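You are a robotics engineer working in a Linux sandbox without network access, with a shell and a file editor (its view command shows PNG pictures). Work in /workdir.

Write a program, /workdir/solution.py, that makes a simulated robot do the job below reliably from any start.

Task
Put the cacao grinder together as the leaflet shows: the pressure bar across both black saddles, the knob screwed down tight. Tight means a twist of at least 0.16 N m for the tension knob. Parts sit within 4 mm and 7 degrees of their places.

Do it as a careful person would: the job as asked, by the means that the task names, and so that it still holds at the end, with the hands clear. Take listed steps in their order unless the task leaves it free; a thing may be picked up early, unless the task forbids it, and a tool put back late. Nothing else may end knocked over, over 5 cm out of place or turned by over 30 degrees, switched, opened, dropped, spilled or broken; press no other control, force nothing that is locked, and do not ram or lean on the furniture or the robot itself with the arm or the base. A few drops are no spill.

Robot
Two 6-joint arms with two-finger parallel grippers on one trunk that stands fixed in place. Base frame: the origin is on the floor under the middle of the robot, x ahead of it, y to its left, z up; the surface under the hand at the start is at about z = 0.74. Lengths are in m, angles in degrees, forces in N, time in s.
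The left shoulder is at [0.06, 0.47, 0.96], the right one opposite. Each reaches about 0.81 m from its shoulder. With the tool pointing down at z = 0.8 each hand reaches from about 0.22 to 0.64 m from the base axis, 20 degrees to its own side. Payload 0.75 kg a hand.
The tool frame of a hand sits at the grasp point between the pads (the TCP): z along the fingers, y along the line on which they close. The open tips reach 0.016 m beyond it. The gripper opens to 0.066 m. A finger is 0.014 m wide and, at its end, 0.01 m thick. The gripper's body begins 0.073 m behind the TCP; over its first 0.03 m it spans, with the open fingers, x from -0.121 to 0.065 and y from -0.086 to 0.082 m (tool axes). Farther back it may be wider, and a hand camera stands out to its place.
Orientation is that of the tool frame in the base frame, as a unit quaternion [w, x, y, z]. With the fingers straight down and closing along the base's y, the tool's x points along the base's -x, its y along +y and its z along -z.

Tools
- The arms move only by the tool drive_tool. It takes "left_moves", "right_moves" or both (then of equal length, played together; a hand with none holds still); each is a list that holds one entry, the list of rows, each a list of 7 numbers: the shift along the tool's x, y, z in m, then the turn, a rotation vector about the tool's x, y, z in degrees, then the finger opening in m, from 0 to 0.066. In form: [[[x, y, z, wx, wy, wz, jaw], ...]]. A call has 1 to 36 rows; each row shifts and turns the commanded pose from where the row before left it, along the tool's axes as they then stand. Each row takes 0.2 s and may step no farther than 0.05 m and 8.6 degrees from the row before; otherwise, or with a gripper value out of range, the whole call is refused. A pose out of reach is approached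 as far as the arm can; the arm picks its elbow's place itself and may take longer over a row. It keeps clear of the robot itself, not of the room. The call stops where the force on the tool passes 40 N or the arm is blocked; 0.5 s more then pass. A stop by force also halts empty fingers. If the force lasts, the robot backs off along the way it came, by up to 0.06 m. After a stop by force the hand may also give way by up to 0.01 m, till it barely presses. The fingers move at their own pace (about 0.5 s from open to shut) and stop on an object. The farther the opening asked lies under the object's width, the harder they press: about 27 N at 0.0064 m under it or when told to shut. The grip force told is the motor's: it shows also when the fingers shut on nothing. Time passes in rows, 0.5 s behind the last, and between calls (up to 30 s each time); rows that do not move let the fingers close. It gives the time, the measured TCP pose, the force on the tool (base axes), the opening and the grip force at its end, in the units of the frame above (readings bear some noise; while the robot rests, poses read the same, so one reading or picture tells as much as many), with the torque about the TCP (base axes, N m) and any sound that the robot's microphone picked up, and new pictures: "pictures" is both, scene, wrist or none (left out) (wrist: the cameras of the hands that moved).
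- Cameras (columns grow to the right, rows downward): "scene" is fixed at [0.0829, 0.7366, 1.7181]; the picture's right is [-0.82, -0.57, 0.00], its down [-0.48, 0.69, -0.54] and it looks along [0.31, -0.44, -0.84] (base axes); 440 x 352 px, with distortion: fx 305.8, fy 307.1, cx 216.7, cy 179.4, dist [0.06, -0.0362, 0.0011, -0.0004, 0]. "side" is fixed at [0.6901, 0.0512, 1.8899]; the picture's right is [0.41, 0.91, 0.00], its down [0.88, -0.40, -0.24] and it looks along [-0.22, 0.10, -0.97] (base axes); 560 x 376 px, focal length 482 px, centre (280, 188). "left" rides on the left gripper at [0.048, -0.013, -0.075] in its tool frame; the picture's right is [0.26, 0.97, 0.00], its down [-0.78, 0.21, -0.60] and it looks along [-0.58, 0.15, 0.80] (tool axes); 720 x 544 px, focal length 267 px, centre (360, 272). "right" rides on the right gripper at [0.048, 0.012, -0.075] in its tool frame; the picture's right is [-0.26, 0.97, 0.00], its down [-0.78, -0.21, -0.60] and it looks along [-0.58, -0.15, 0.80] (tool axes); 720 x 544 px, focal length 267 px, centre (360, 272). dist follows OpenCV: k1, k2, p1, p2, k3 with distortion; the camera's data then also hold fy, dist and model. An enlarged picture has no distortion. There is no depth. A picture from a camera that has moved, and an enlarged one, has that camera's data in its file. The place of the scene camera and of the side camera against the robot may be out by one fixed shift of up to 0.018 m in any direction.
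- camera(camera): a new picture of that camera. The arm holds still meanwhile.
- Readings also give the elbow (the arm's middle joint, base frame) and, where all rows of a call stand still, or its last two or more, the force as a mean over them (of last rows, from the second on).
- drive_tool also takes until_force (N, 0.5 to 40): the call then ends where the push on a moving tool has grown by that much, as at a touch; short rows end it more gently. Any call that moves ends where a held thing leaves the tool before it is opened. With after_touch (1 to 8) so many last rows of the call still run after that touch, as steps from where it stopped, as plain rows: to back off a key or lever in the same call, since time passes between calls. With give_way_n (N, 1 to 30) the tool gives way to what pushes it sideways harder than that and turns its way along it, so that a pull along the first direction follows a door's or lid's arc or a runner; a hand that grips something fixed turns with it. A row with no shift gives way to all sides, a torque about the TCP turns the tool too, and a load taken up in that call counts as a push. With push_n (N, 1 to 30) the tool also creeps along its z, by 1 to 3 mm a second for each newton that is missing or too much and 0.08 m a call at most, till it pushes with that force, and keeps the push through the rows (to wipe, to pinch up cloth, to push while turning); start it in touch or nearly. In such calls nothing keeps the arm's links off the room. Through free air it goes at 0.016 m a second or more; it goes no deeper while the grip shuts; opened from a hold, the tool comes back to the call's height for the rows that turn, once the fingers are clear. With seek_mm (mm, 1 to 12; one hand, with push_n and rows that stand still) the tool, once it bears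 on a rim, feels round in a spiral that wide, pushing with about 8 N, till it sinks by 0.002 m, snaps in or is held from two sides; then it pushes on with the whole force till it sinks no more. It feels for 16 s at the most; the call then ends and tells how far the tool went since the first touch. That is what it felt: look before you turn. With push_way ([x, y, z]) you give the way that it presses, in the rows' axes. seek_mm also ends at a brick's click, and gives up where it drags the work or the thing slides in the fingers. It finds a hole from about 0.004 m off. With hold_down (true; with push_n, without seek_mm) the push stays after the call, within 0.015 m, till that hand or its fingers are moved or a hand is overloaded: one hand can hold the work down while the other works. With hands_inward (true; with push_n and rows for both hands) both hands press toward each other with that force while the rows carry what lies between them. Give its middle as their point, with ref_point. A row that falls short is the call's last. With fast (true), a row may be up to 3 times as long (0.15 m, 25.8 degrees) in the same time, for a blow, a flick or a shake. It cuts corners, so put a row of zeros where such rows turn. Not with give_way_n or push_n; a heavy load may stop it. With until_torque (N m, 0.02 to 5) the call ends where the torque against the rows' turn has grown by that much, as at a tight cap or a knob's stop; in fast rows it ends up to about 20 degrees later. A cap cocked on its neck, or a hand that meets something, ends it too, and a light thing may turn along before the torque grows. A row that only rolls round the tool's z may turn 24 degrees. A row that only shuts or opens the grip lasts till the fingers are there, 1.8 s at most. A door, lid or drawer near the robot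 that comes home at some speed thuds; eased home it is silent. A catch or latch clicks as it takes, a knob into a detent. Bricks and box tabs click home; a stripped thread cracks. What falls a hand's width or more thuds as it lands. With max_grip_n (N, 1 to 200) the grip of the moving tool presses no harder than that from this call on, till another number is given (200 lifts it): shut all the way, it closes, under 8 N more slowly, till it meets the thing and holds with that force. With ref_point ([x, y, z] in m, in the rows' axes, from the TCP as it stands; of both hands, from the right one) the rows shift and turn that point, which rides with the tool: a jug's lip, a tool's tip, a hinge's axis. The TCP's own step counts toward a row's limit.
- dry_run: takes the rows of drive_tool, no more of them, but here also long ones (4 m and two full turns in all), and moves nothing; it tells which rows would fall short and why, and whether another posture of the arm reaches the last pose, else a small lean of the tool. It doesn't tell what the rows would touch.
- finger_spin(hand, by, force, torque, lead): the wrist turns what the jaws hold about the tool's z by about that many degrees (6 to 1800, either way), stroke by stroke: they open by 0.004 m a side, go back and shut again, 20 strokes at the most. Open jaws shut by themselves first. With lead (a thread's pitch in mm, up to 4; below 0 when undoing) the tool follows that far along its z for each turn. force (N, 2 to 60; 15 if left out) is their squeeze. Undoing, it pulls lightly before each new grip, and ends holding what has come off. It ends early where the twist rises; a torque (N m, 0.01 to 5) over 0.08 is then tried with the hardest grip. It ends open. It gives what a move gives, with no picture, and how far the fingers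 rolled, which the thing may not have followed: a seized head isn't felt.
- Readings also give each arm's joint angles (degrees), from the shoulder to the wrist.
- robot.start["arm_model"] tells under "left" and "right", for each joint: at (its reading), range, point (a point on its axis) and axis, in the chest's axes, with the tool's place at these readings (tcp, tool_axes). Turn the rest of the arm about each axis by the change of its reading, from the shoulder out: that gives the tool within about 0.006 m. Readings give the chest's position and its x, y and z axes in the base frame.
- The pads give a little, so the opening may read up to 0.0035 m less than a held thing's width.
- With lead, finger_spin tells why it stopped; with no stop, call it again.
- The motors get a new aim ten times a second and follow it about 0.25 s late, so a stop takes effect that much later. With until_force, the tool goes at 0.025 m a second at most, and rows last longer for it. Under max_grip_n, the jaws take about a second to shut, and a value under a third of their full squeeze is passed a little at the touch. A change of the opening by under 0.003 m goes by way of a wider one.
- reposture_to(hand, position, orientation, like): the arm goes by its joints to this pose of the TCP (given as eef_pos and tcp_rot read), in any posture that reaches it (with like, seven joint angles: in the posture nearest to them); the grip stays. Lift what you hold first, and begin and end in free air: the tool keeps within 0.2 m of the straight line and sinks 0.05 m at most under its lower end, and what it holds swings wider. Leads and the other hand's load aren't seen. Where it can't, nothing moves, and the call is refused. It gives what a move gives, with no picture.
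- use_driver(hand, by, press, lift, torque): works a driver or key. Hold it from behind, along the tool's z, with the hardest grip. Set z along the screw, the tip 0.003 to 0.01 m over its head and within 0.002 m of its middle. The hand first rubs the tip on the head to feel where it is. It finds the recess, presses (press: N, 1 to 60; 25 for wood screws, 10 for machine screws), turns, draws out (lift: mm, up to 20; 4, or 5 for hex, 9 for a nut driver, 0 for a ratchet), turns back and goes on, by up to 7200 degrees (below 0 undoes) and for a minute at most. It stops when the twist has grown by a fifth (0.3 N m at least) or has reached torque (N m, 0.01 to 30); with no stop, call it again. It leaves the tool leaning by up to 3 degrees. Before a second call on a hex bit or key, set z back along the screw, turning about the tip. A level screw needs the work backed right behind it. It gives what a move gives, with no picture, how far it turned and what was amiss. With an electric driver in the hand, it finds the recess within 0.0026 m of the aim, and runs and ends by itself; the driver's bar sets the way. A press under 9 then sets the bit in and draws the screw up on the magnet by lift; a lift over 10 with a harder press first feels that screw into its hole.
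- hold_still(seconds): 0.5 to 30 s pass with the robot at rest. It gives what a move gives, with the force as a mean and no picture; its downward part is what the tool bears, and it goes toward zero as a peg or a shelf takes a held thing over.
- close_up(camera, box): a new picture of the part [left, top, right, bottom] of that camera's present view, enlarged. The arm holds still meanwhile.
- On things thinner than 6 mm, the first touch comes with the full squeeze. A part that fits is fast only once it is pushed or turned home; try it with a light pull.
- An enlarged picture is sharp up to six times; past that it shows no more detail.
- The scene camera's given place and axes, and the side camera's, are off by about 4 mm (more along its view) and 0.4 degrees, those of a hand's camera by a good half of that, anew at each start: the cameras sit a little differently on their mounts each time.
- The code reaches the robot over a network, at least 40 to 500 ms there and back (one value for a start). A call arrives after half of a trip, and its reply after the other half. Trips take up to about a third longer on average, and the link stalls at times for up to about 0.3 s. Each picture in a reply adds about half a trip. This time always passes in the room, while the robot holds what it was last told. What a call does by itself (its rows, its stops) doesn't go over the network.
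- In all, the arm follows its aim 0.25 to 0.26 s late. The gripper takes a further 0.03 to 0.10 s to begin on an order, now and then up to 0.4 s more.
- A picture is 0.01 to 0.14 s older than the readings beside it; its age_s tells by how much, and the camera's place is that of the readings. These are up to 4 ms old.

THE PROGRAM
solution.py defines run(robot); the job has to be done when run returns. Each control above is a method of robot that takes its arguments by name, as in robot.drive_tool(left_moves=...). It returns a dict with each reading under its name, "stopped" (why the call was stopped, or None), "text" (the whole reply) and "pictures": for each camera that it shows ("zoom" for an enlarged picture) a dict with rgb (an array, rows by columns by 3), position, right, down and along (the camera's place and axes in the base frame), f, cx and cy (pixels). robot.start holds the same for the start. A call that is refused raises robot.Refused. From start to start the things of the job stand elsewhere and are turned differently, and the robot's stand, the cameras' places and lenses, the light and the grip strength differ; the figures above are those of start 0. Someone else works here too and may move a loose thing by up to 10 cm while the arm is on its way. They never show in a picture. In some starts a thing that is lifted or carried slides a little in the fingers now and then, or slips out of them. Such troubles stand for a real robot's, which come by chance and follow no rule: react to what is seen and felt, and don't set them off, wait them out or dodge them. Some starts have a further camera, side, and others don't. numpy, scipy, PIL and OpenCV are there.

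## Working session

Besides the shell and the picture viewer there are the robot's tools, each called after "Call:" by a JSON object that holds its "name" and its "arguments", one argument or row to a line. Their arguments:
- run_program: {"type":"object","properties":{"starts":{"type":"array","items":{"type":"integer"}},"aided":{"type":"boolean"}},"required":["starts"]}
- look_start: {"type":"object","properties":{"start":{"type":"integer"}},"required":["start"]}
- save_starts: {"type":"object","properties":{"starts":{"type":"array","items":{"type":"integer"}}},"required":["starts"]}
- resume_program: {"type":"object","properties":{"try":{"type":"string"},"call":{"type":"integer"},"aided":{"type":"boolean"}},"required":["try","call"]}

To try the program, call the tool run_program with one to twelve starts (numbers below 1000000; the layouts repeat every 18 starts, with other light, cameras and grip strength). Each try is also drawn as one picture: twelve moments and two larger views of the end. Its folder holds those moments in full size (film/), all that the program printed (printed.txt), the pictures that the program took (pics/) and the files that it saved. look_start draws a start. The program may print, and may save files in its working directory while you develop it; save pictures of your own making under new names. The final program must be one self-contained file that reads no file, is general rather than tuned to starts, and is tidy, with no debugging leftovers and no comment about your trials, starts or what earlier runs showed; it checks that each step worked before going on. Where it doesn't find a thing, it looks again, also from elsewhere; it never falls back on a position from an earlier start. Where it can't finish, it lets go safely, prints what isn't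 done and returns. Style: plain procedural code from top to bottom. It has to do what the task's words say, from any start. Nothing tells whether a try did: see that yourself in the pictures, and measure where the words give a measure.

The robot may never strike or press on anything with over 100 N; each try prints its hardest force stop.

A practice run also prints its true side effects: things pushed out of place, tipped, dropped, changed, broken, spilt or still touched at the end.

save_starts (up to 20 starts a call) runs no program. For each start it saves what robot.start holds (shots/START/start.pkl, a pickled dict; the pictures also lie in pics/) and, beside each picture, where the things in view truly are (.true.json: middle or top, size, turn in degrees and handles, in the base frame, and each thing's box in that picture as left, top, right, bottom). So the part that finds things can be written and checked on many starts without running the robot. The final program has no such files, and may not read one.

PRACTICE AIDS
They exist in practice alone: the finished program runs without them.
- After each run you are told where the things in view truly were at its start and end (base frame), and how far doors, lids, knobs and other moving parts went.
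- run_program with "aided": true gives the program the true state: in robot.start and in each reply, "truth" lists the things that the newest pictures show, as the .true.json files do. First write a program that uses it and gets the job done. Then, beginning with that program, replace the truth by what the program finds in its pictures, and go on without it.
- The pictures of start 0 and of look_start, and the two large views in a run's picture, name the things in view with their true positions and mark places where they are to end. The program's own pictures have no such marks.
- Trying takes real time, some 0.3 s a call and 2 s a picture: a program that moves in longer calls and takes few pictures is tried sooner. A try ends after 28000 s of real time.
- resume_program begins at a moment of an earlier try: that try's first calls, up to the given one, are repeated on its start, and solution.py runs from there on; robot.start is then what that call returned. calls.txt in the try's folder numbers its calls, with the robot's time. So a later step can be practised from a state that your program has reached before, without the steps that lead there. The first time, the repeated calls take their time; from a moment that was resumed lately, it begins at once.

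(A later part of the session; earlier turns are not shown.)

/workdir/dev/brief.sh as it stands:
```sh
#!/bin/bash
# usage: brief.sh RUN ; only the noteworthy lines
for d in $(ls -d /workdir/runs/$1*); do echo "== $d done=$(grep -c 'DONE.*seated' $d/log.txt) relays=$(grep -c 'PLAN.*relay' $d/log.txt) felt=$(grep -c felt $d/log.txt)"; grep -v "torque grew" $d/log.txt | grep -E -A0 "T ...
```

Call:
{"name": "run_program", "arguments": {
  "starts": [112,113,116,117,109],
  "aided": true
}}

```text
start 112: the program ran to its end; ended at 1489 s after 959 calls; force stops 0; side effects: none; picture: runs/054_start112/film.png
truly, at the start (base frame, m): grinder base middle [0.51, 0.234, 0.858], turned -90.0 degrees; grinder drum middle [0.588, 0.492, 0.79], turned 82.0 degrees; thrust ring middle [0.354, 0.41, 0.758], turned 140.0 degrees; runner cradle middle [0.546, 0.019, 0.783], turned -90.0 degrees; stone runner middle [0.313, 0.63, 0.78], turned -13.0 degrees; runner saddle middle [0.416, 0.043, 0.773], turned -90.0 degrees; drum scraper middle [0.364, 0.036, 0.759], turned 46.0 degrees; spring seat middle [0.291, 0.483, 0.758], turned 113.0 degrees; stone runner middle [0.399, 0.632, 0.78], turned -84.0 degrees; runner saddle middle [0.621, -0.138, 0.773], turned 79.0 degrees; drum scraper middle [0.491, -0.135, 0.759], turned 179.0 degrees; spring seat middle [0.331, 0.301, 0.758], turned -114.0 degrees; pressure bar middle [0.366, -0.071, 0.759], turned -127.0 degrees; pressure spring middle [0.301, 0.542, 0.764], turned 137.0 degrees; tension knob middle [0.298, 0.188, 0.766], turned -77.0 degrees; green cutting board middle [0.471, 0.234, 0.747], turned -90.0 degrees
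truly, at the end (base frame, m): grinder base middle [0.51, 0.233, 0.858], turned -90.0 degrees; grinder drum middle [0.511, 0.233, 0.864], turned 78.0 degrees; thrust ring middle [0.51, 0.233, 0.882], turned 40.0 degrees; runner cradle middle [0.51, 0.233, 0.874], turned 90.0 degrees; stone runner middle [0.511, 0.284, 0.866], turned 90.0 degrees; runner saddle middle [0.511, 0.285, 0.889], turned 90.0 degrees; drum scraper middle [0.448, 0.233, 0.881], turned 0.0 degrees; spring seat middle [0.51, 0.233, 0.95], turned -7.0 degrees; stone runner middle [0.511, 0.183, 0.866], turned 90.0 degrees; runner saddle middle [0.511, 0.182, 0.889], turned 90.0 degrees; drum scraper middle [0.572, 0.233, 0.881], turned 0.0 degrees; spring seat middle [0.51, 0.233, 0.922], turned 170.0 degrees; pressure bar middle [0.511, 0.233, 0.913], turned -90.0 degrees; pressure spring middle [0.511, 0.232, 0.936], turned -174.0 degrees; tension knob middle [0.51, 0.233, 0.967], turned -167.0 degrees; runner rest middle [0.355, 0.533, 0.759], turned -90.0 degrees
The grinder is put together and its knob is tight.

start 113: the program ran to its end; ended at 1731 s after 1024 calls; force stops 0; side effects: none; picture: runs/054_start113/film.png
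truly, at the start (base frame, m): grinder base middle [0.512, 0.21, 0.858], turned -90.0 degrees; grinder drum middle [0.533, 0.445, 0.79], turned -90.0 degrees; thrust ring middle [0.387, 0.341, 0.758], turned 174.0 degrees; runner cradle middle [0.54, -0.024, 0.783], turned 96.0 degrees; stone runner middle [0.386, 0.696, 0.766], turned -28.0 degrees; runner saddle middle [0.299, 0.094, 0.773], turned 99.0 degrees; drum scraper middle [0.588, -0.213, 0.758], turned -53.0 degrees; spring seat middle [0.643, 0.095, 0.758], turned -159.0 degrees; stone runner middle [0.373, 0.419, 0.78], turned -115.0 degrees; runner saddle middle [0.357, -0.005, 0.773], turned -160.0 degrees; drum scraper middle [0.608, -0.264, 0.745], turned 160.0 degrees; spring seat middle [0.382, -0.098, 0.758], turned -37.0 degrees; pressure bar middle [0.411, -0.167, 0.759], turned 171.0 degrees; pressure spring middle [0.299, 0.297, 0.764], turned -17.0 degrees; tension knob middle [0.388, 0.055, 0.766], turned -59.0 degrees; green cutting board middle [0.473, 0.21, 0.747], turned -90.0 degrees
truly, at the end (base frame, m): grinder base middle [0.429, 0.199, 0.858], turned -84.0 degrees; grinder drum middle [0.43, 0.2, 0.864], turned 166.0 degrees; thrust ring middle [0.429, 0.2, 0.882], turned -108.0 degrees; runner cradle middle [0.429, 0.199, 0.874], turned 94.0 degrees; stone runner middle [0.426, 0.25, 0.866], turned -85.0 degrees; runner saddle middle [0.433, 0.149, 0.889], turned -85.0 degrees; drum scraper middle [0.368, 0.195, 0.881], turned 5.0 degrees; spring seat middle [0.429, 0.199, 0.922], turned -141.0 degrees; stone runner middle [0.433, 0.15, 0.866], turned -86.0 degrees; runner saddle middle [0.426, 0.251, 0.889], turned 95.0 degrees; drum scraper middle [0.491, 0.204, 0.881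], turned -175.0 degrees; spring seat middle [0.43, 0.199, 0.95], turned -89.0 degrees; pressure bar middle [0.43, 0.199, 0.913], turned -87.0 degrees; pressure spring middle [0.43, 0.199, 0.936], turned -68.0 degrees; tension knob middle [0.43, 0.199, 0.967], turned 45.0 degrees; runner rest middle [0.357, 0.521, 0.759], turned -90.0 degrees
The grinder is put together and its knob is tight.

start 116: the program ran to its end; ended at 1872 s after 1151 calls; force stops 0; side effects: none; picture: runs/054_start116/film.png
truly, at the start (base frame, m): grinder base middle [0.515, 0.321, 0.858], turned -92.0 degrees; grinder drum middle [0.57, 0.638, 0.79], turned -96.0 degrees; thrust ring middle [0.583, 0.493, 0.758], turned 163.0 degrees; runner cradle middle [0.543, 0.105, 0.783], turned -92.0 degrees; stone runner middle [0.323, 0.633, 0.78], turned -76.0 degrees; runner saddle middle [0.286, 0.002, 0.773], turned 96.0 degrees; drum scraper middle [0.384, -0.028, 0.759], turned 102.0 degrees; spring seat middle [0.309, 0.379, 0.758], turned 39.0 degrees; stone runner middle [0.415, 0.737, 0.78], turned -97.0 degrees; runner saddle middle [0.467, -0.168, 0.759], turned 167.0 degrees; drum scraper middle [0.62, -0.062, 0.759], turned -163.0 degrees; spring seat middle [0.311, 0.496, 0.758], turned 58.0 degrees; pressure bar middle [0.352, 0.082, 0.759], turned 112.0 degrees; pressure spring middle [0.372, 0.296, 0.764], turned -19.0 degrees; tension knob middle [0.327, 0.203, 0.766], turned -126.0 degrees; scraper holder middle [0.549, -0.04, 0.774], turned -92.0 degrees
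truly, at the end (base frame, m): grinder base middle [0.515, 0.321, 0.858], turned -92.0 degrees; grinder drum middle [0.515, 0.321, 0.864], turned -60.0 degrees; thrust ring middle [0.515, 0.321, 0.882], turned -38.0 degrees; runner cradle middle [0.515, 0.321, 0.874], turned -92.0 degrees; stone runner middle [0.514, 0.27, 0.866], turned -92.0 degrees; runner saddle middle [0.513, 0.269, 0.889], turned -92.0 degrees; drum scraper middle [0.453, 0.324, 0.881], turned 177.0 degrees; spring seat middle [0.515, 0.321, 0.95], turned 36.0 degrees; stone runner middle [0.518, 0.37, 0.866], turned 88.0 degrees; runner saddle middle [0.517, 0.371, 0.889], turned -92.0 degrees; drum scraper middle [0.577, 0.318, 0.881], turned -2.0 degrees; spring seat middle [0.515, 0.321, 0.922], turned 55.0 degrees; pressure bar middle [0.515, 0.321, 0.913], turned -91.0 degrees; pressure spring middle [0.515, 0.321, 0.936], turned 34.0 degrees; tension knob middle [0.515, 0.321, 0.967], turned 26.0 degrees; runner rest middle [0.37, 0.626, 0.759], turned -92.0 degrees
The grinder is put together and its knob is tight.

start 117: the program ran to its end; ended at 1669 s after 1059 calls; force stops 0; side effects: none; picture: runs/054_start117/film.png
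truly, at the start (base frame, m): grinder base middle [0.519, 0.179, 0.858], turned -90.0 degrees; grinder drum middle [0.57, 0.393, 0.79], turned 91.0 degrees; thrust ring middle [0.334, 0.276, 0.758], turned 126.0 degrees; runner cradle middle [0.554, -0.036, 0.783], turned -90.0 degrees; stone runner middle [0.348, 0.577, 0.78], turned -62.0 degrees; runner saddle middle [0.543, -0.273, 0.759], turned -178.0 degrees; drum scraper middle [0.418, -0.103, 0.759], turned 30.0 degrees; spring seat middle [0.35, 0.343, 0.758], turned 78.0 degrees; stone runner middle [0.317, 0.414, 0.78], turned 106.0 degrees; runner saddle middle [0.472, -0.156, 0.773], turned -90.0 degrees; drum scraper middle [0.624, -0.257, 0.754], turned 134.0 degrees; spring seat middle [0.307, 0.03, 0.758], turned 141.0 degrees; pressure bar middle [0.353, -0.08, 0.759], turned -108.0 degrees; pressure spring middle [0.421, 0.461, 0.764], turned -123.0 degrees; tension knob middle [0.43, -0.011, 0.766], turned -165.0 degrees; green cutting board middle [0.479, 0.179, 0.747], turned -90.0 degrees
truly, at the end (base frame, m): grinder base middle [0.519, 0.178, 0.858], turned -90.0 degrees; grinder drum middle [0.52, 0.179, 0.864], turned 20.0 degrees; thrust ring middle [0.52, 0.178, 0.882], turned 47.0 degrees; runner cradle middle [0.52, 0.178, 0.874], turned -93.0 degrees; stone runner middle [0.522, 0.228, 0.866], turned -93.0 degrees; runner saddle middle [0.517, 0.127, 0.889], turned 88.0 degrees; drum scraper middle [0.457, 0.181, 0.881], turned -3.0 degrees; spring seat middle [0.519, 0.179, 0.922], turned 145.0 degrees; stone runner middle [0.517, 0.126, 0.866], turned 88.0 degrees; runner saddle middle [0.522, 0.229, 0.889], turned 87.0 degrees; drum scraper middle [0.582, 0.175, 0.881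], turned -3.0 degrees; spring seat middle [0.519, 0.178, 0.95], turned -84.0 degrees; pressure bar middle [0.519, 0.179, 0.913], turned -92.0 degrees; pressure spring middle [0.52, 0.177, 0.936], turned 2.0 degrees; tension knob middle [0.519, 0.178, 0.967], turned 141.0 degrees; runner rest middle [0.365, 0.479, 0.759], turned -90.0 degrees
The grinder is put together and its knob is tight.

start 109: the program ran to its end; ended at 1639 s after 1047 calls; force stops 0; side effects: none; picture: runs/054_start109/film.png
truly, at the start (base frame, m): grinder base middle [0.517, 0.167, 0.858], turned -91.0 degrees; grinder drum middle [0.541, 0.47, 0.79], turned -67.0 degrees; thrust ring middle [0.314, 0.154, 0.758], turned 177.0 degrees; runner cradle middle [0.547, -0.049, 0.783], turned -91.0 degrees; stone runner middle [0.341, 0.309, 0.78], turned 10.0 degrees; runner saddle middle [0.418, -0.021, 0.773], turned -91.0 degrees; drum scraper middle [0.526, -0.268, 0.754], turned 76.0 degrees; spring seat middle [0.652, 0.246, 0.758], turned -120.0 degrees; stone runner middle [0.313, 0.427, 0.78], turned 34.0 degrees; runner saddle middle [0.314, -0.117, 0.773], turned 79.0 degrees; drum scraper middle [0.668, -0.107, 0.779], turned -58.0 degrees; spring seat middle [0.674, 0.159, 0.744], turned -176.0 degrees; pressure bar middle [0.356, -0.1, 0.759], turned -91.0 degrees; pressure spring middle [0.311, 0.112, 0.764], turned 12.0 degrees; tension knob middle [0.312, 0.225, 0.766], turned 48.0 degrees; scraper holder middle [0.554, -0.194, 0.774], turned -91.0 degrees
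truly, at the end (base frame, m): grinder base middle [0.451, 0.178, 0.858], turned -88.0 degrees; grinder drum middle [0.452, 0.178, 0.864], turned -51.0 degrees; thrust ring middle [0.451, 0.178, 0.882], turned 18.0 degrees; runner cradle middle [0.452, 0.178, 0.874], turned -90.0 degrees; stone runner middle [0.452, 0.129, 0.866], turned 91.0 degrees; runner saddle middle [0.452, 0.128, 0.889], turned -90.0 degrees; drum scraper middle [0.514, 0.178, 0.881], turned -1.0 degrees; spring seat middle [0.451, 0.179, 0.95], turned 126.0 degrees; stone runner middle [0.452, 0.229, 0.866], turned -89.0 degrees; runner saddle middle [0.452, 0.231, 0.889], turned 90.0 degrees; drum scraper middle [0.39, 0.178, 0.881], turned 0.0 degrees; spring seat middle [0.451, 0.179, 0.922], turned -130.0 degrees; pressure bar middle [0.452, 0.178, 0.913], turned -91.0 degrees; pressure spring middle [0.452, 0.178, 0.936], turned 90.0 degrees; tension knob middle [0.452, 0.178, 0.967], turned -130.0 degrees; runner rest middle [0.369, 0.47, 0.759], turned -91.0 degrees
The grinder is put together and its knob is tight.
```

```bash
cd /workdir; bash dev/brief.sh 054 130 | grep -v -E "DONE [a-z]+   \[|sank and bears"
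```

```text
== /workdir/runs/054_start109 done=14 relays=6 felt=0
[159 203] INSPECT [ 529. -272.  740.] ['scraper'] -> [('scraper', array([ 530., -272.,  747.]), np.float64(0.54))]
[159 203] PULL [-65.   0.   0.] -53
[183 276] BIG AGAIN base True [-0.7  0.7 -1.1] [0.1 0.1 2.6]
[219 330] TROUBLE seat missed  [702, 238, 744, 0, -178.0]
[647 981] INSPECT [ 530. -272.  740.] ['scraper'] -> [('scraper', array([ 530., -272.,  752.]), np.float64(0.65))]
[651 992] TROUBLE scraper lies otherwise  [525, -268, 754, 90, 76.0]
[777 1156] SQUARE 1.8 -> 0.8 51
[1045 1634] SCREW None [ -0.3  -0.  201.8] [  0.7   0.1 156.6]
[1047 1639] END cpu 201 rss 582
== /workdir/runs/054_start112 done=14 relays=3 felt=0
[149 190] INSPECT [315. 627. 754.] ['runner'] -> [('runner', array([317., 628., 780.]), np.float64(0.48))]
[161 203] INSPECT [403. 629. 754.] ['runner'] -> [('runner', array([403., 630., 780.]), np.float64(0.49))]
[177 242] BIG AGAIN drum True [-70.5  31.7  -0.5] [0.  0.  2.2]
[177 242] TROUBLE drum not there  [517, 523, 790, 0, 78.0]
[272 386] LAY DOWN
[286 417] TROUBLE cradle askew in the hand  [580, 434, 783, 0, 180.0]
[669 990] SQUARE -0.3 -> -0.3 6
[957 1483] SCREW None [  0.1   0.3 201.6] [ -0.    0.1 -22.6]
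[959 1489] END cpu 168 rss 572
== /workdir/runs/054_start113 done=14 relays=7 felt=1
[157 206] INSPECT [398. 701. 740.] ['runner'] -> [('runner', array([397., 701., 766.]), np.float64(0.37))]
[179 269] PULL [-82.1 -22.    0. ] 45
[207 337] BIG AGAIN base True [ 0.   0.9 -0.2] [-0.1  0.2  5.7]
[600 1000] TROUBLE scraper lies otherwise  [588, -213, 758, 97, -53.0]
[689 1132] SQUARE 1.7 -> 0.4 23
[1022 1725] SCREW None [ -0.4  -0.3 201.6] [ -0.6   0.4 -33. ]
[1024 1731] END cpu 217 rss 556
== /workdir/runs/054_start116 done=14 relays=5 felt=0
[145 168] FOUND ['leaf [807 307] 0.00', 'scra [624 -61] 0.81', 'scra [387 -28] 0.83', 'knob [331 204] 0.88', 'bar [355  83] 0.71',
[157 212] INSPECT [325. 634. 754.] ['runner'] -> [('runner', array([325., 635., 780.]), np.float64(0.39))]
[171 236] INSPECT [293. -17. 754.] ['saddle'] -> []
[185 262] INSPECT [512. 745. 740.] ['saddle'] -> []
[200 290] INSPECT [287.  94. 740.] ['saddle'] -> []
[214 314] INSPECT [311. 670. 754.] ['saddle'] -> []
[228 342] INSPECT [ 596. -101.  740.] ['saddle'] -> []
[240 359] INSPECT [ 563. -101.  740.] ['saddle'] -> []
[254 383] INSPECT [290. 265. 740.] ['saddle'] -> []
[268 407] INSPECT [398. -95. 740.] ['saddle'] -> []
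[769 1190] TROUBLE scraper missed  [624, -63, 759, 85, -167.0]
[891 1378] SQUARE -0.0 -> 0.1 6
[1149 1866] SCREW None [  0.1  -0.3 201.2] [ -0.3  -0.2 171.6]
[1151 1872] END cpu 270 rss 826
== /workdir/runs/054_start117 done=14 relays=5 felt=0
[149 200] INSPECT [345. 578. 754.] ['runner'] -> [('runner', array([346., 578., 780.]), np.float64(0.45))]
[163 219] INSPECT [ 623. -257.  740.] ['scraper'] -> [('scraper', array([ 622., -257.,  755.]), np.float64(0.69))]
[716 1097] SQUARE 1.0 -> 1.4 6
[1057 1663] SCREW None [  0.2  -0.1 201.3] [-0.3  0.2 69.6]
[1059 1669] END cpu 172 rss 561
```

```bash
cd /workdir; cat src/p0_head.py src/p1_shape.py src/p2_parts.py src/p3_fit.py
```

```text
"""Puts the cacao grinder together, steering by the hand cameras and shape models of the parts."""
import functools
import itertools

import cv2
import numpy as np
from scipy.spatial import ConvexHull
from scipy.spatial.transform import Rotation
from scipy.stats import siegelslopes

cv2.setNumThreads(1)
MM = 0.001
UP = np.array([0.0, 0.0, 1.0])
inv = np.linalg.inv
norm = np.linalg.norm


# ---------------------------------------------------------------- poses

def rot(x=0.0, y=0.0, z=0.0):
    """Rotation matrix of a rotation vector in degrees."""
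    return cv2.Rodrigues(np.radians([x, y, z]))[0]


def rotvec(R):
    return Rotation.from_matrix(R[:3, :3]).as_rotvec(degrees=True)


def frame(R=None, p=(0, 0, 0)):
    T = np.eye(4)
    if R is not None:
        T[:3, :3] = R
    T[:3, 3] = p
    return T


def shift(x=0.0, y=0.0, z=0.0):
    return frame(p=(x, y, z))


def turn(x=0.0, y=0.0, z=0.0):
    return frame(rot(x, y, z))


def carry(T, points):
    return np.asarray(points) @ T[:3, :3].T + T[:3, 3]


def unit(v):
    return v / np.maximum(norm(v, axis=-1, keepdims=True), 1e-12)


def gap(A, B):
    """Distance and angle between two poses."""
    return norm(A[:3, 3] - B[:3, 3]), norm(rotvec(A[:3, :3].T @ B[:3, :3]))


def swing(a, b):
    """The shortest rotation that takes direction a to direction b."""
    axis = np.cross(a, b)
    if norm(axis) < 1e-9 and np.dot(a, b) < 0:
        axis = np.cross(a, [0.3, 0.5, 0.8])
    return rot(*unit(axis) * np.degrees(np.arctan2(norm(np.cross(a, b)), np.dot(a, b))))


# ---------------------------------------------------------------- shape models (lengths given in mm)
# An edge sample is a row: point, tangent, the normals of its two faces, bevel radius, smooth flag, length.

def edge_samples(a, b, n1, n2, bevel=0.0, smooth=True):
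    a, b = np.asarray(a, float), np.asarray(b, float)
    length = norm(b - a)
    count = max(1, round((length - 2 * bevel) / (1.5 * MM)))
    along = bevel + (np.arange(count) + 0.5) / count * (length - 2 * bevel)
    rest = np.r_[unit(b - a), n1, n2, bevel, smooth, length / count]
    return np.hstack([a + np.outer(along, unit(b - a)), np.tile(rest, (count, 1))])


def hull(corners, bevel=0.0, smooth=False):
    """A convex solid through these corners; a smooth one shows only its outline."""
    corners = np.array(corners, float) * MM
    shape = ConvexHull(corners)
    planes, edges = shape.equations, []
    for i, others in enumerate(shape.neighbors):
        for j in others:
            if j > i and planes[i, :3] @ planes[j, :3] < (0.999999 if smooth else 0.99):
                a, b = corners[np.intersect1d(shape.simplices[i], shape.simplices[j])]
                edges.append(edge_samples(a, b, planes[i, :3], planes[j, :3], bevel * MM, smooth))
    planes = planes[np.unique(planes.round(7) + 0.0, axis=0, return_index=True)[1]]
    return {"planes": planes, "radius": None, "hole": None, "edges": np.vstack(edges), "corners": corners}


def block(xs, ys, zs, bevel=0.0):
    return hull(list(itertools.product(xs, ys, zs)), bevel)


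def circle_edges(radius, z, facing, bevel):
    """The rim where a flat face that looks along facing * z meets a round wall."""
    count = int(np.clip(2 * np.pi * radius, 36, 240))
    angle = np.arange(count) * 2 * np.pi / count
    radial = np.stack([np.cos(angle), np.sin(angle), 0 * angle], 1)
    rest = np.tile([0, 0, facing, bevel * MM, 0, 2 * np.pi * radius * MM / count], (count, 1))
    return np.hstack([(radial * radius + UP * z) * MM, np.cross(UP, radial), radial, rest])


def rod(radius, z0, z1, bevel=0.0):
    """A round solid along z."""
    radial = [np.array([np.cos(a), np.sin(a), 0]) for a in np.radians(np.arange(0, 360, 6))]
    half = rot(z=3)
    edges = [circle_edges(radius, z0, -1, bevel), circle_edges(radius, z1, 1, bevel)]
    edges += [edge_samples((r * radius + UP * (z0 + bevel)) * MM, (r * radius + UP * (z1 - bevel)) * MM,
                           half @ r, half.T @ r) for r in radial]
    corners = np.array([r * radius + UP * z for r in radial[::3] for z in (z0, z1)]) * MM
    return {"planes": np.array([[0, 0, -1, z0 * MM], [0, 0, 1, -z1 * MM]]), "radius": radius * MM,
            "hole": None, "edges": np.vstack(edges), "corners": corners}


def star(radius, wave, lobes, z0, z1, bevel):
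    """A well rounded solid along z with a wavy outline."""
    angle = np.radians(np.arange(0, 360, 3))
    ring = (radius + wave * np.cos(lobes * angle))[:, None] * np.stack([np.cos(angle), np.sin(angle), 0 * angle], 1)
    sides = np.roll(ring, -1, 0) - ring
    outward = unit(np.cross(sides, UP))
    edges = []
    for i, point in enumerate(ring):
        edges.append(edge_samples((point + UP * (z0 + bevel)) * MM, (point + UP * (z1 - bevel)) * MM,
                                  outward[i - 1], outward[i]))
        for z, facing in ((z0, -UP), (z1, UP)):
            edges.append([np.r_[(point + sides[i] / 2 + UP * z) * MM, unit(sides[i]), outward[i], facing,
                                bevel * MM, 1, norm(sides[i]) * MM]])
    corners = np.vstack([ring[::4] + UP * z0, ring[::4] + UP * z1]) * MM
    return {**rod(radius - wave, z0, z1), "edges": np.vstack(edges), "corners": corners}


def pierced(solid, hole, *mouths):
    """The solid with a hole along z. The hole, and its chamfered mouth, are given as the solids that fill them."""
    rims = np.vstack([filler["edges"] for filler in (hole, *mouths)])
    rims = rims[np.abs(rims[:, 5]) < 0.5]
    rims[:, [6, 7, 9, 10]] *= -1
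    walls = hole["planes"][np.abs(hole["planes"][:, 2]) < 0.5]
    return {**solid, "hole": {"planes": walls, "radius": hole["radius"]}, "edges": np.vstack([solid["edges"], rims])}


def depth_inside(solid, points):
    """How deep the points lie in the solid; negative outside."""
    depth = np.full(len(points), np.inf)
    if len(solid["planes"]):
        depth = -(points @ solid["planes"][:, :3].T + solid["planes"][:, 3]).max(1)
    if solid["radius"]:
        depth = np.minimum(depth, solid["radius"] - np.hypot(points[:, 0], points[:, 1]))
    if solid.get("hole"):
        depth = np.minimum(depth, -depth_inside(solid["hole"], points))
    return depth


def model(*solids, creases=()):
    """Joins solids, dropping the edges that lie buried or in a seam; creases are further edges to look for."""
    edges = list(creases)
    for solid in solids:
        own = solid["edges"]
        keep = np.ones(len(own), bool)
        for other in solids:
            if other is not solid:
                for n1, n2 in ((own[:, 6:9], own[:, 9:12]), (own[:, 9:12], own[:, 6:9])):
                    keep &= depth_inside(other, own[:, :3] + 0.2 * MM * n1 - 0.1 * MM * n2) < 0
        edges.append(own[keep])
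    corners = np.vstack([solid["corners"] for solid in solids])
    corners = corners[ConvexHull(corners).vertices]
    centre = (corners.min(0) + corners.max(0)) / 2
    return {"solids": solids, "edges": np.vstack(edges), "corners": corners, "middle": centre,
            "reach": norm(corners - centre, axis=1).max()}


def ray_span(solid, eye, rays):
    """Where the rays eye + t * ray enter and leave a convex solid."""
    enter, leave = np.full(len(rays), -np.inf), np.full(len(rays), np.inf)
    if len(solid["planes"]):
        slope = solid["planes"][:, :3] @ rays.T + 1e-15
        t = -(solid["planes"][:, :3] @ eye + solid["planes"][:, 3])[:, None] / slope
        enter, leave = np.where(slope < 0, t, -np.inf).max(0), np.where(slope > 0, t, np.inf).min(0)
    if solid["radius"]:
        a, b = (rays[:, :2] ** 2).sum(1) + 1e-15, rays[:, :2] @ eye[:2]
        root = b * b - a * (eye[:2] @ eye[:2] - solid["radius"] ** 2)
        half = np.sqrt(np.maximum(root, 0))
        enter = np.maximum(enter, np.where(root > 0, (-b - half) / a, np.inf))
        leave = np.minimum(leave, (-b + half) / a)
    return enter, leave


def first_hit(shape, T, eye, rays):
    """The t at which each ray eye + t * ray first meets the placed shape; infinite if it misses."""
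    eye, rays = carry(inv(T), eye), rays @ T[:3, :3]
    hit = np.full(len(rays), np.inf)
    sight = shape["middle"] - eye
    near = np.flatnonzero(sight @ sight - (unit(rays) @ sight) ** 2 < shape["reach"] ** 2)
    for solid in shape["solids"] if len(near) else ():
        enter, leave = ray_span(solid, eye, rays[near])
        if solid["hole"]:
            hole_in, hole_out = ray_span(solid["hole"], eye, rays[near])
            enter = np.where((hole_in <= enter) & (hole_out > enter), hole_out, enter)
        hit[near] = np.minimum(hit[near], np.where((enter < leave) & (leave > 0), enter, np.inf))
    return hit


# ---------------------------------------------------------------- the parts and the hand
# In the grinder's frame x runs along the runners' axles, the front looks along -y and z = 0 is its foot.

def square(half, z0, z1):
    return block((-half, half), (-half, half), (z0, z1))


def base_shape():
    angle = np.radians(np.arange(0, 360, 9))
    outline = np.stack([np.cos(angle), np.sin(angle)], 1)
    outline /= norm(outline, 3.7, axis=1, keepdims=True)
    body = hull([(*point * half, z) for half, z in ((99.9, 4.7), (98.3, 45), (96.8, 60.2), (89, 67.5))
                 for point in outline], smooth=True)
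    return model(body, rod(72, 67.5, 72), *SHAFT["solids"])


def cradle_shape():
    solids = [pierced(block((-22.75, 22.75), (-12.9, 12.9), (40.6, 59), 0.35), square(7.46, 40.6, 59))]
    for s in (1, -1):
        solids.append(pierced(block((-7.9, 7.9), (s * 12.9, s * 86), (47, 58.9), 0.35),
                              block((-2.95, 2.95), (s * 43.86, s * 81.55), (47, 58.9))))
        for xs in ((s * 23.6, s * 32.45), (s * 68.9, s * 77.6)):
            sole = ((33.94, 0), (33.94, 8.75), (16.97, 15.8))
            prong = ((4.54, 15.8), (16.97, 15.8), (11.95, 41), (6.38, 41), (4.54, 37.8))
            solids.append(hull([(x, k * y, z) for x in xs for k in (1, -1) for y, z in sole], 0.35))
            solids += [hull([(x, k * y, z) for x in xs for y, z in prong], 0.35) for k in (1, -1)]
        solids += [block((s * 32.45, s * 68.9), (k * 28.4, k * 33.94), (0, 8.4), 0.35) for k in (1, -1)]
    return model(*solids)


def finger(side, opening, grown=0.0):
    """The two solids of a finger in the tool frame, the opening in mm."""
    layers = (((-1.6, 8.4), (0, 1.8), 16.4 + grown), ((-19.9, 18.4), (5.2, 25.4), -34.6), ((-26, 30), (6, 29), -47),
              ((-28, 30), (7, 29), -57), ((-23, 21), (8, 29), -73))
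    return [hull([(x + i * grown, side * (opening / 2 + y + j * grown), z) for xs, ys, z in part
                  for i, x in zip((-1, 1), xs) for j, y in zip((-1, 1), ys)]) for part in (layers[:2], layers[1:])]


SHAFT = model(rod(8.8, 72, 122.8), square(5.9, 122.8, 164.5), square(4.4, 164.5, 166.5), rod(3.85, 166.5, 206.3),
              rod(2.95, 206.3, 208))
SHAPES = {
    "base": base_shape(),
    "drum": model(pierced(rod(95, 0, 71.6), rod(93.3, 0, 71.6)), pierced(rod(93.3, 0, 13.2), rod(9.3, 0, 13.2)),
                  pierced(rod(15.75, 13.2, 48.8), rod(9.3, 13.2, 48.8)), pierced(rod(15.15, 48.8, 50), rod(9.3, 48.8, 50))),
    "ring": model(pierced(rod(16, 0, 8), rod(9, 1, 7), rod(9.9, 0, 8))),
    "cradle": cradle_shape(),
    "runner": model(rod(26, -16.3, 16.3, 2), rod(4, -26.5, 26.5, 0.8)),
    "saddle": model(block((-26.6, 26.6), (-7.9, 7.9), (26.5, 38), 0.8),
                    *[block((s * 18.65, s * 26.65), (-4, 4), (0, 26.5), 0.6) for s in (1, -1)]),
    "scraper": model(block((-21, 21), (-6.8, 6.8), (62.1, 78), 1.2), block((-18.2, 18.2), (-2, 2), (0, 62.1), 0.5)),
    "bar": model(pierced(hull([(x, k * y, z) for x in (-68, 68) for k in (1, -1)
                               for y, z in ((10.25, 0), (11, 0.75), (11, 9.25), (10.25, 10))]),
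                         square(6.3, 1.3, 8.7), square(7.6, 0, 10))),
    "seat": model(pierced(rod(13, 0, 8), rod(4.4, 0.8, 7.2), rod(5.2, 0, 8))),
    "spring": model(pierced(rod(9.2, 0, 20, 1), rod(6.8, 0, 20))),
    "knob": model(star(17.8, 1.75, 5, 12.5, 25, 1.7), rod(9.9, 0, 12.5)),
    "board": model(block((-420, 420), (-180, 180), (-14, 0), 1.5)),
    "holder": model(block((-25, 25), (-38.5, 38.5), (0, 40))),
    "rest": model(block((-70, 70), (-24, 24), (0, 9))),
}
HAND_BODY = [block((-30, 20), (-84, 82), (-103, -74)), block((40, 64), (-24, 24), (-92, -68)),
             block((-41, -30), (-30, 30), (-103, -85)), block((-119, -78), (-23, 23), (-130, -95)),
             block((-78, -30), (-18, 18), (-125, -103)), block((-42, 28), (-30, 30), (-230, -103))]


# ---------------------------------------------------------------- fitting shapes to pictures
# A view holds a picture and its camera's pose. A scene is a list of (shape, pose).

def make_view(picture):
    pose = frame(np.stack([picture["right"], picture["down"], picture["along"]], 1), picture["position"])
    pose[:3, :3] = Rotation.from_matrix(pose[:3, :3]).as_matrix()
    return {"rgb": picture["rgb"], "pose": pose, "f": picture["f"], "blurred": {},
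            "centre": np.array([picture["cx"], picture["cy"]]) - 0.5}


def project(view, points):
    local = carry(inv(view["pose"]), points)
    return local[..., :2] / np.maximum(local[..., 2:], 1e-3) * view["f"] + view["centre"]


def pixel_rays(view, pixels):
    flat = (np.asarray(pixels, float) - view["centre"]) / view["f"]
    return np.concatenate([flat, np.ones(flat.shape[:-1] + (1,))], -1) @ view["pose"][:3, :3].T


def in_picture(view, pixels, margin=3):
    height, width = view["rgb"].shape[:2]
    return ((pixels >= margin) & (pixels < [width - margin, height - margin])).all(-1)


def blurred(view, sigma):
    """The logarithm of the picture, so that an edge counts the same in light and shade."""
    if sigma not in view["blurred"]:
        view["blurred"][sigma] = cv2.GaussianBlur(np.log(view["rgb"].astype(np.float32) + 14), (0, 0), sigma)
    return view["blurred"][sigma]


def sample(image, pixels):
    pixels = pixels.astype(np.float32)
    return cv2.remap(image, pixels[..., 0], pixels[..., 1], cv2.INTER_LINEAR, borderMode=cv2.BORDER_REPLICATE)


def in_the_way(scene, eye, points):
    """The placed shapes that come near enough to the lines of sight to hide some of the points."""
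    if not len(scene) or not len(points):
        return []
    target = (points.min(0) + points.max(0)) / 2 - eye
    middles = np.array([T[:3, :3] @ shape["middle"] + T[:3, 3] for shape, T in scene]) - eye
    along = np.clip(middles @ target / (target @ target), 0, 1)
    room = norm(middles - along[:, None] * target, axis=1) - norm(np.ptp(points, axis=0)) / 2
    return [(shape, T) for (shape, T), free in zip(scene, room) if free < shape["reach"]]


def seen_edges(view, scene, blockers, most):
    """The scene's edge samples that the view shows: points, tangents, outward ways, and which are outlines."""
    eye, rows = view["pose"][:3, 3], []
    for shape, T in scene:
        edges = shape["edges"]
        sight = unit(carry(inv(T), eye) - edges[:, :3])
        front1, front2 = (sight * edges[:, 6:9]).sum(1) > 0, (sight * edges[:, 9:12]).sum(1) > 0
        keep = (front1 != front2) | (front1 & front2 & (edges[:, 13] == 0))
        keep &= in_picture(view, project(view, carry(T, edges[:, :3])), 5)
        edges, sight, outline = edges[keep], sight[keep], (front1 != front2)[keep]
        n1, n2, bevel = edges[:, 6:9], edges[:, 9:12], edges[:, 12:13]
        across = np.cross(edges[:, 3:6], sight)
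        weight = norm(across, axis=1) * edges[:, 14]
        across = unit(across) * np.sign((across * (n1 + n2)).sum(1))[:, None]
        outward = np.where(outline[:, None], across, unit(n1 + n2))
        points = edges[:, :3] + bevel * (outward - (n1 + n2) / (1 + (n1 * n2).sum(1))[:, None])
        rows.append(np.column_stack([carry(T, points), edges[:, 3:6] @ T[:3, :3].T, outward @ T[:3, :3].T, outline,
                                     weight / norm(carry(T, points) - eye, axis=1),
                                     carry(T, edges[:, :3] + 0.3 * MM * unit(n1 + n2))]))
    rows = np.vstack(rows)
    for limit, things in ((3 * most, list(scene) + list(blockers)), (most, ())):
        if len(rows) > limit:
            total = np.cumsum(rows[:, 10])
            rows = rows[np.unique(np.searchsorted(total, (np.arange(limit) + 0.5) / limit * total[-1]))]
            rows[:, 10] = 1
        for shape, T in in_the_way(things, eye, rows[:, 11:]):
            rows = rows[first_hit(shape, T, eye, rows[:, 11:] - eye) > 1]
    return rows[:, :3], rows[:, 3:6], rows[:, 6:9], rows[:, 9] > 0


def image_normals(view, points, tangents):
    pixels = project(view, points)
    along = unit(project(view, points + 1e-4 * tangents) - pixels)
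    return pixels, np.stack([-along[:, 1], along[:, 0]], 1)


def find_edges(view, pixels, normals, reach):
    """The three clearest edges within reach pixels of each point along its normal: offsets and strengths.

    An edge counts only if one of its sides is smooth, which rules out the speckles of stone."""
    stride = 1 if reach < 12 else 2 if reach < 30 else 4
    image = blurred(view, 0.8 * stride)
    steps = np.arange(-int(reach / stride) - 9, int(reach / stride) + 10) * stride
    line = pixels[:, None] + steps[:, None] * normals[:, None]
    along = np.stack([normals[:, 1], -normals[:, 0]], 1)[:, None] * (1.5 + stride)
    strips = np.stack([sample(image, line + k * along) for k in (-1, 0, 1)])
    slopes = strips[:, :, 2:] - strips[:, :, :-2]
    mean = slopes.mean(0)
    strength = np.sqrt((mean ** 2).mean(2)) - 0.7 * np.sqrt(((slopes - mean) ** 2).mean((0, 3)))
    unrest = cv2.blur(np.sqrt((slopes ** 2).mean((0, 3))), (5, 1))
    left, mid, right = strength[:, 7:-9], strength[:, 8:-8], strength[:, 9:-7]
    peak = np.maximum(mid - 0.9 * np.minimum(unrest[:, 2:-14], unrest[:, 14:-2]), 0)
    peak *= (mid >= left) & (mid > right) & in_picture(view, line[:, 9:-9], 1)
    offsets = steps[9:-9] + stride * np.clip(0.5 * (left - right) / np.minimum(left - 2 * mid + right, -1e-9), -1, 1)
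    best = np.argsort(-peak, 1)[:, :3]
    peak = np.take_along_axis(peak, best, 1)
    return np.take_along_axis(offsets, best, 1), peak ** 2 / (peak ** 2 + 0.055 ** 2)


def nudge(step, pivot):
    """The motion for a small step (shift, then rotation vector in radians) about the pivot."""
    R = rot(*np.degrees(step[3:]))
    return frame(R, pivot + step[:3] - R @ pivot)


def spread(shifts, turns, axes=np.eye(3)):
    """The information matrix of a pose that is known to so many mm and degrees along the given axes."""
    info = np.zeros((6, 6))
    info[:3, :3] = axes @ np.diag(np.broadcast_to(np.array(shifts) * MM, 3) ** -2.0) @ axes.T
    info[3:, 3:] = axes @ np.diag(np.broadcast_to(np.radians(turns), 3) ** -2.0) @ axes.T
    return info


def edge_slopes(view, points, normals, pivot):
    """How each point moves along its image normal with a small step of the scene about the pivot."""
    R, eye = view["pose"][:3, :3], view["pose"][:3, 3]
    local = (points - eye) @ R
    pull = np.column_stack([normals, -(normals * local[:, :2]).sum(1) / local[:, 2]]) * (view["f"] / local[:, 2:]) @ R.T
    return np.hstack([pull, np.cross(points - pivot, pull)])


def fit(views, scene, prior, reach, blockers=(), start=None, pivot=None, most=400):
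    """Moves the scene as one body until its edges lie on the pictures' edges.

    reach is how far off (m) an edge may be at first. Gives the motion, the share of edges found and the
    information matrix of the result about the pivot."""
    motion = np.eye(4) if start is None else start
    pivot = carry(scene[0][1], scene[0][0]["middle"]) if pivot is None else pivot
    pixel = min(norm(pivot - view["pose"][:3, 3]) / view["f"] for view in views)
    reach, share, info = max(reach / pixel, 4.0), 0.0, prior
    while True:
        found = []
        for view in views:
            moved = [(shape, motion @ T) for shape, T in scene]
            points, tangents, _, _ = seen_edges(view, moved, list(blockers) + view.get("blockers", []), most)
            if len(points) >= 8:
                pixels, normals = image_normals(view, points, tangents)
                offsets, strengths = find_edges(view, pixels, normals, reach)
                targets = (pixels * normals).sum(1)[:, None] + offsets
                found.append((view, carry(inv(motion), points), normals, targets, strengths))
        if not found:
            return motion, 0.0, prior
        for width in np.maximum(reach * np.array([0.5, 0.4, 0.3, 0.22, 0.16]), 0.9):
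            centre = carry(motion, pivot)
            info = prior.copy()
            pull = -prior @ np.r_[centre - pivot, np.radians(rotvec(motion))]
            support = []
            for view, points, normals, targets, strengths in found:
                points = carry(motion, points)
                miss = targets - (project(view, points) * normals).sum(1)[:, None]
                weights = strengths * np.exp(-0.5 * (miss / width) ** 2)
                weights *= 0.12 / width ** 2 / (weights.sum(1, keepdims=True) + 0.3)
                slopes = edge_slopes(view, points, normals, centre)
                info += slopes.T @ (slopes * weights.sum(1, keepdims=True))
                pull += slopes.T @ (weights * miss).sum(1)
                support.append((strengths * np.exp(-0.5 * (miss / max(1.3, 0.25 * MM / pixel)) ** 2)).max(1))
            motion = nudge(np.linalg.solve(info, pull), centre) @ motion
            share = np.concatenate(support).mean()
        if reach <= 4:
            return motion, share, info
        reach = max(reach * 0.42, 4.0)


def edge_maps(view, scale):
    """For eight directions, how clearly the shrunken picture has an edge across that direction."""
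    if ("maps", scale) not in view["blurred"]:
        small = cv2.resize(blurred(view, 0.8), None, fx=1 / scale, fy=1 / scale, interpolation=cv2.INTER_AREA)
        gx, gy = cv2.Sobel(small, -1, 1, 0) / 4, cv2.Sobel(small, -1, 0, 1) / 4
        xx, xy, yy = (cv2.GaussianBlur(product.mean(2), (0, 0), 0.8) for product in (gx * gx, gx * gy, gy * gy))
        total, angles = xx + yy, np.arange(8) * np.pi / 4
        maps = [((xx - yy) * np.cos(a) + 2 * xy * np.sin(a)) / (total + 0.08 ** 2) for a in angles]
        maps = np.maximum(np.array(maps, np.float32), 0) ** 2
        view["blurred"]["maps", scale] = np.pad(maps, ((0, 0), (60, 62), (60, 62)), constant_values=0.1)
    return view["blurred"]["maps", scale]


def slide_search(view, scene, reach, blockers=(), count=1):
    """Slides the scene's edges over the picture by up to reach (m). Gives the best (score, motion) pairs."""
    points, tangents, _, _ = seen_edges(view, scene, list(blockers) + view.get("blockers", []), 250)
    if len(points) < 8:
        return []
    pixels, normals = image_normals(view, points, tangents)
    centre = points.mean(0)
    depth = carry(inv(view["pose"]), centre)[2]
    scale = int(np.clip(np.ptp(pixels, axis=0).max() / 70, 1, 6))
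    span = int(min(reach / depth * view["f"] / scale + 1, 60))
    maps = edge_maps(view, scale)[:, 60 - span:, 60 - span:]
    spots = np.round((pixels + 0.5) / scale - 0.5).astype(int).clip(0, np.array(maps.shape[:0:-1]) - 2 * span - 1)
    ways = np.round(np.arctan2(normals[:, 1], normals[:, 0]) / (np.pi / 8)).astype(int) % 8
    score = np.zeros((2 * span + 1, 2 * span + 1), np.float32)
    for way, (x, y) in zip(ways.tolist(), spots.tolist()):
        score += maps[way, y:y + 2 * span + 1, x:x + 2 * span + 1]
    score /= len(spots)
    ys, xs = np.nonzero(score >= cv2.dilate(score, np.ones((5, 5))))
    results = []
    for i in np.argsort(-score[ys, xs])[:count]:
        slide = np.array([xs[i] - span, ys[i] - span, 0]) * scale * depth / view["f"]
        results.append((score[ys[i], xs[i]], frame(p=view["pose"][:3, :3] @ slide)))
    return results


def best_fit(views, scene, prior, reach, blockers):
    """The better of two fits, from where the scene is and from where it slides best: the motion and the share."""
    starts = [np.eye(4)] + [slide for _, slide in slide_search(views[0], scene, 2 * reach, blockers)]
    return max((fit(views, scene, prior, reach, blockers, start)[:2] for start in starts), key=lambda found: found[1])
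```

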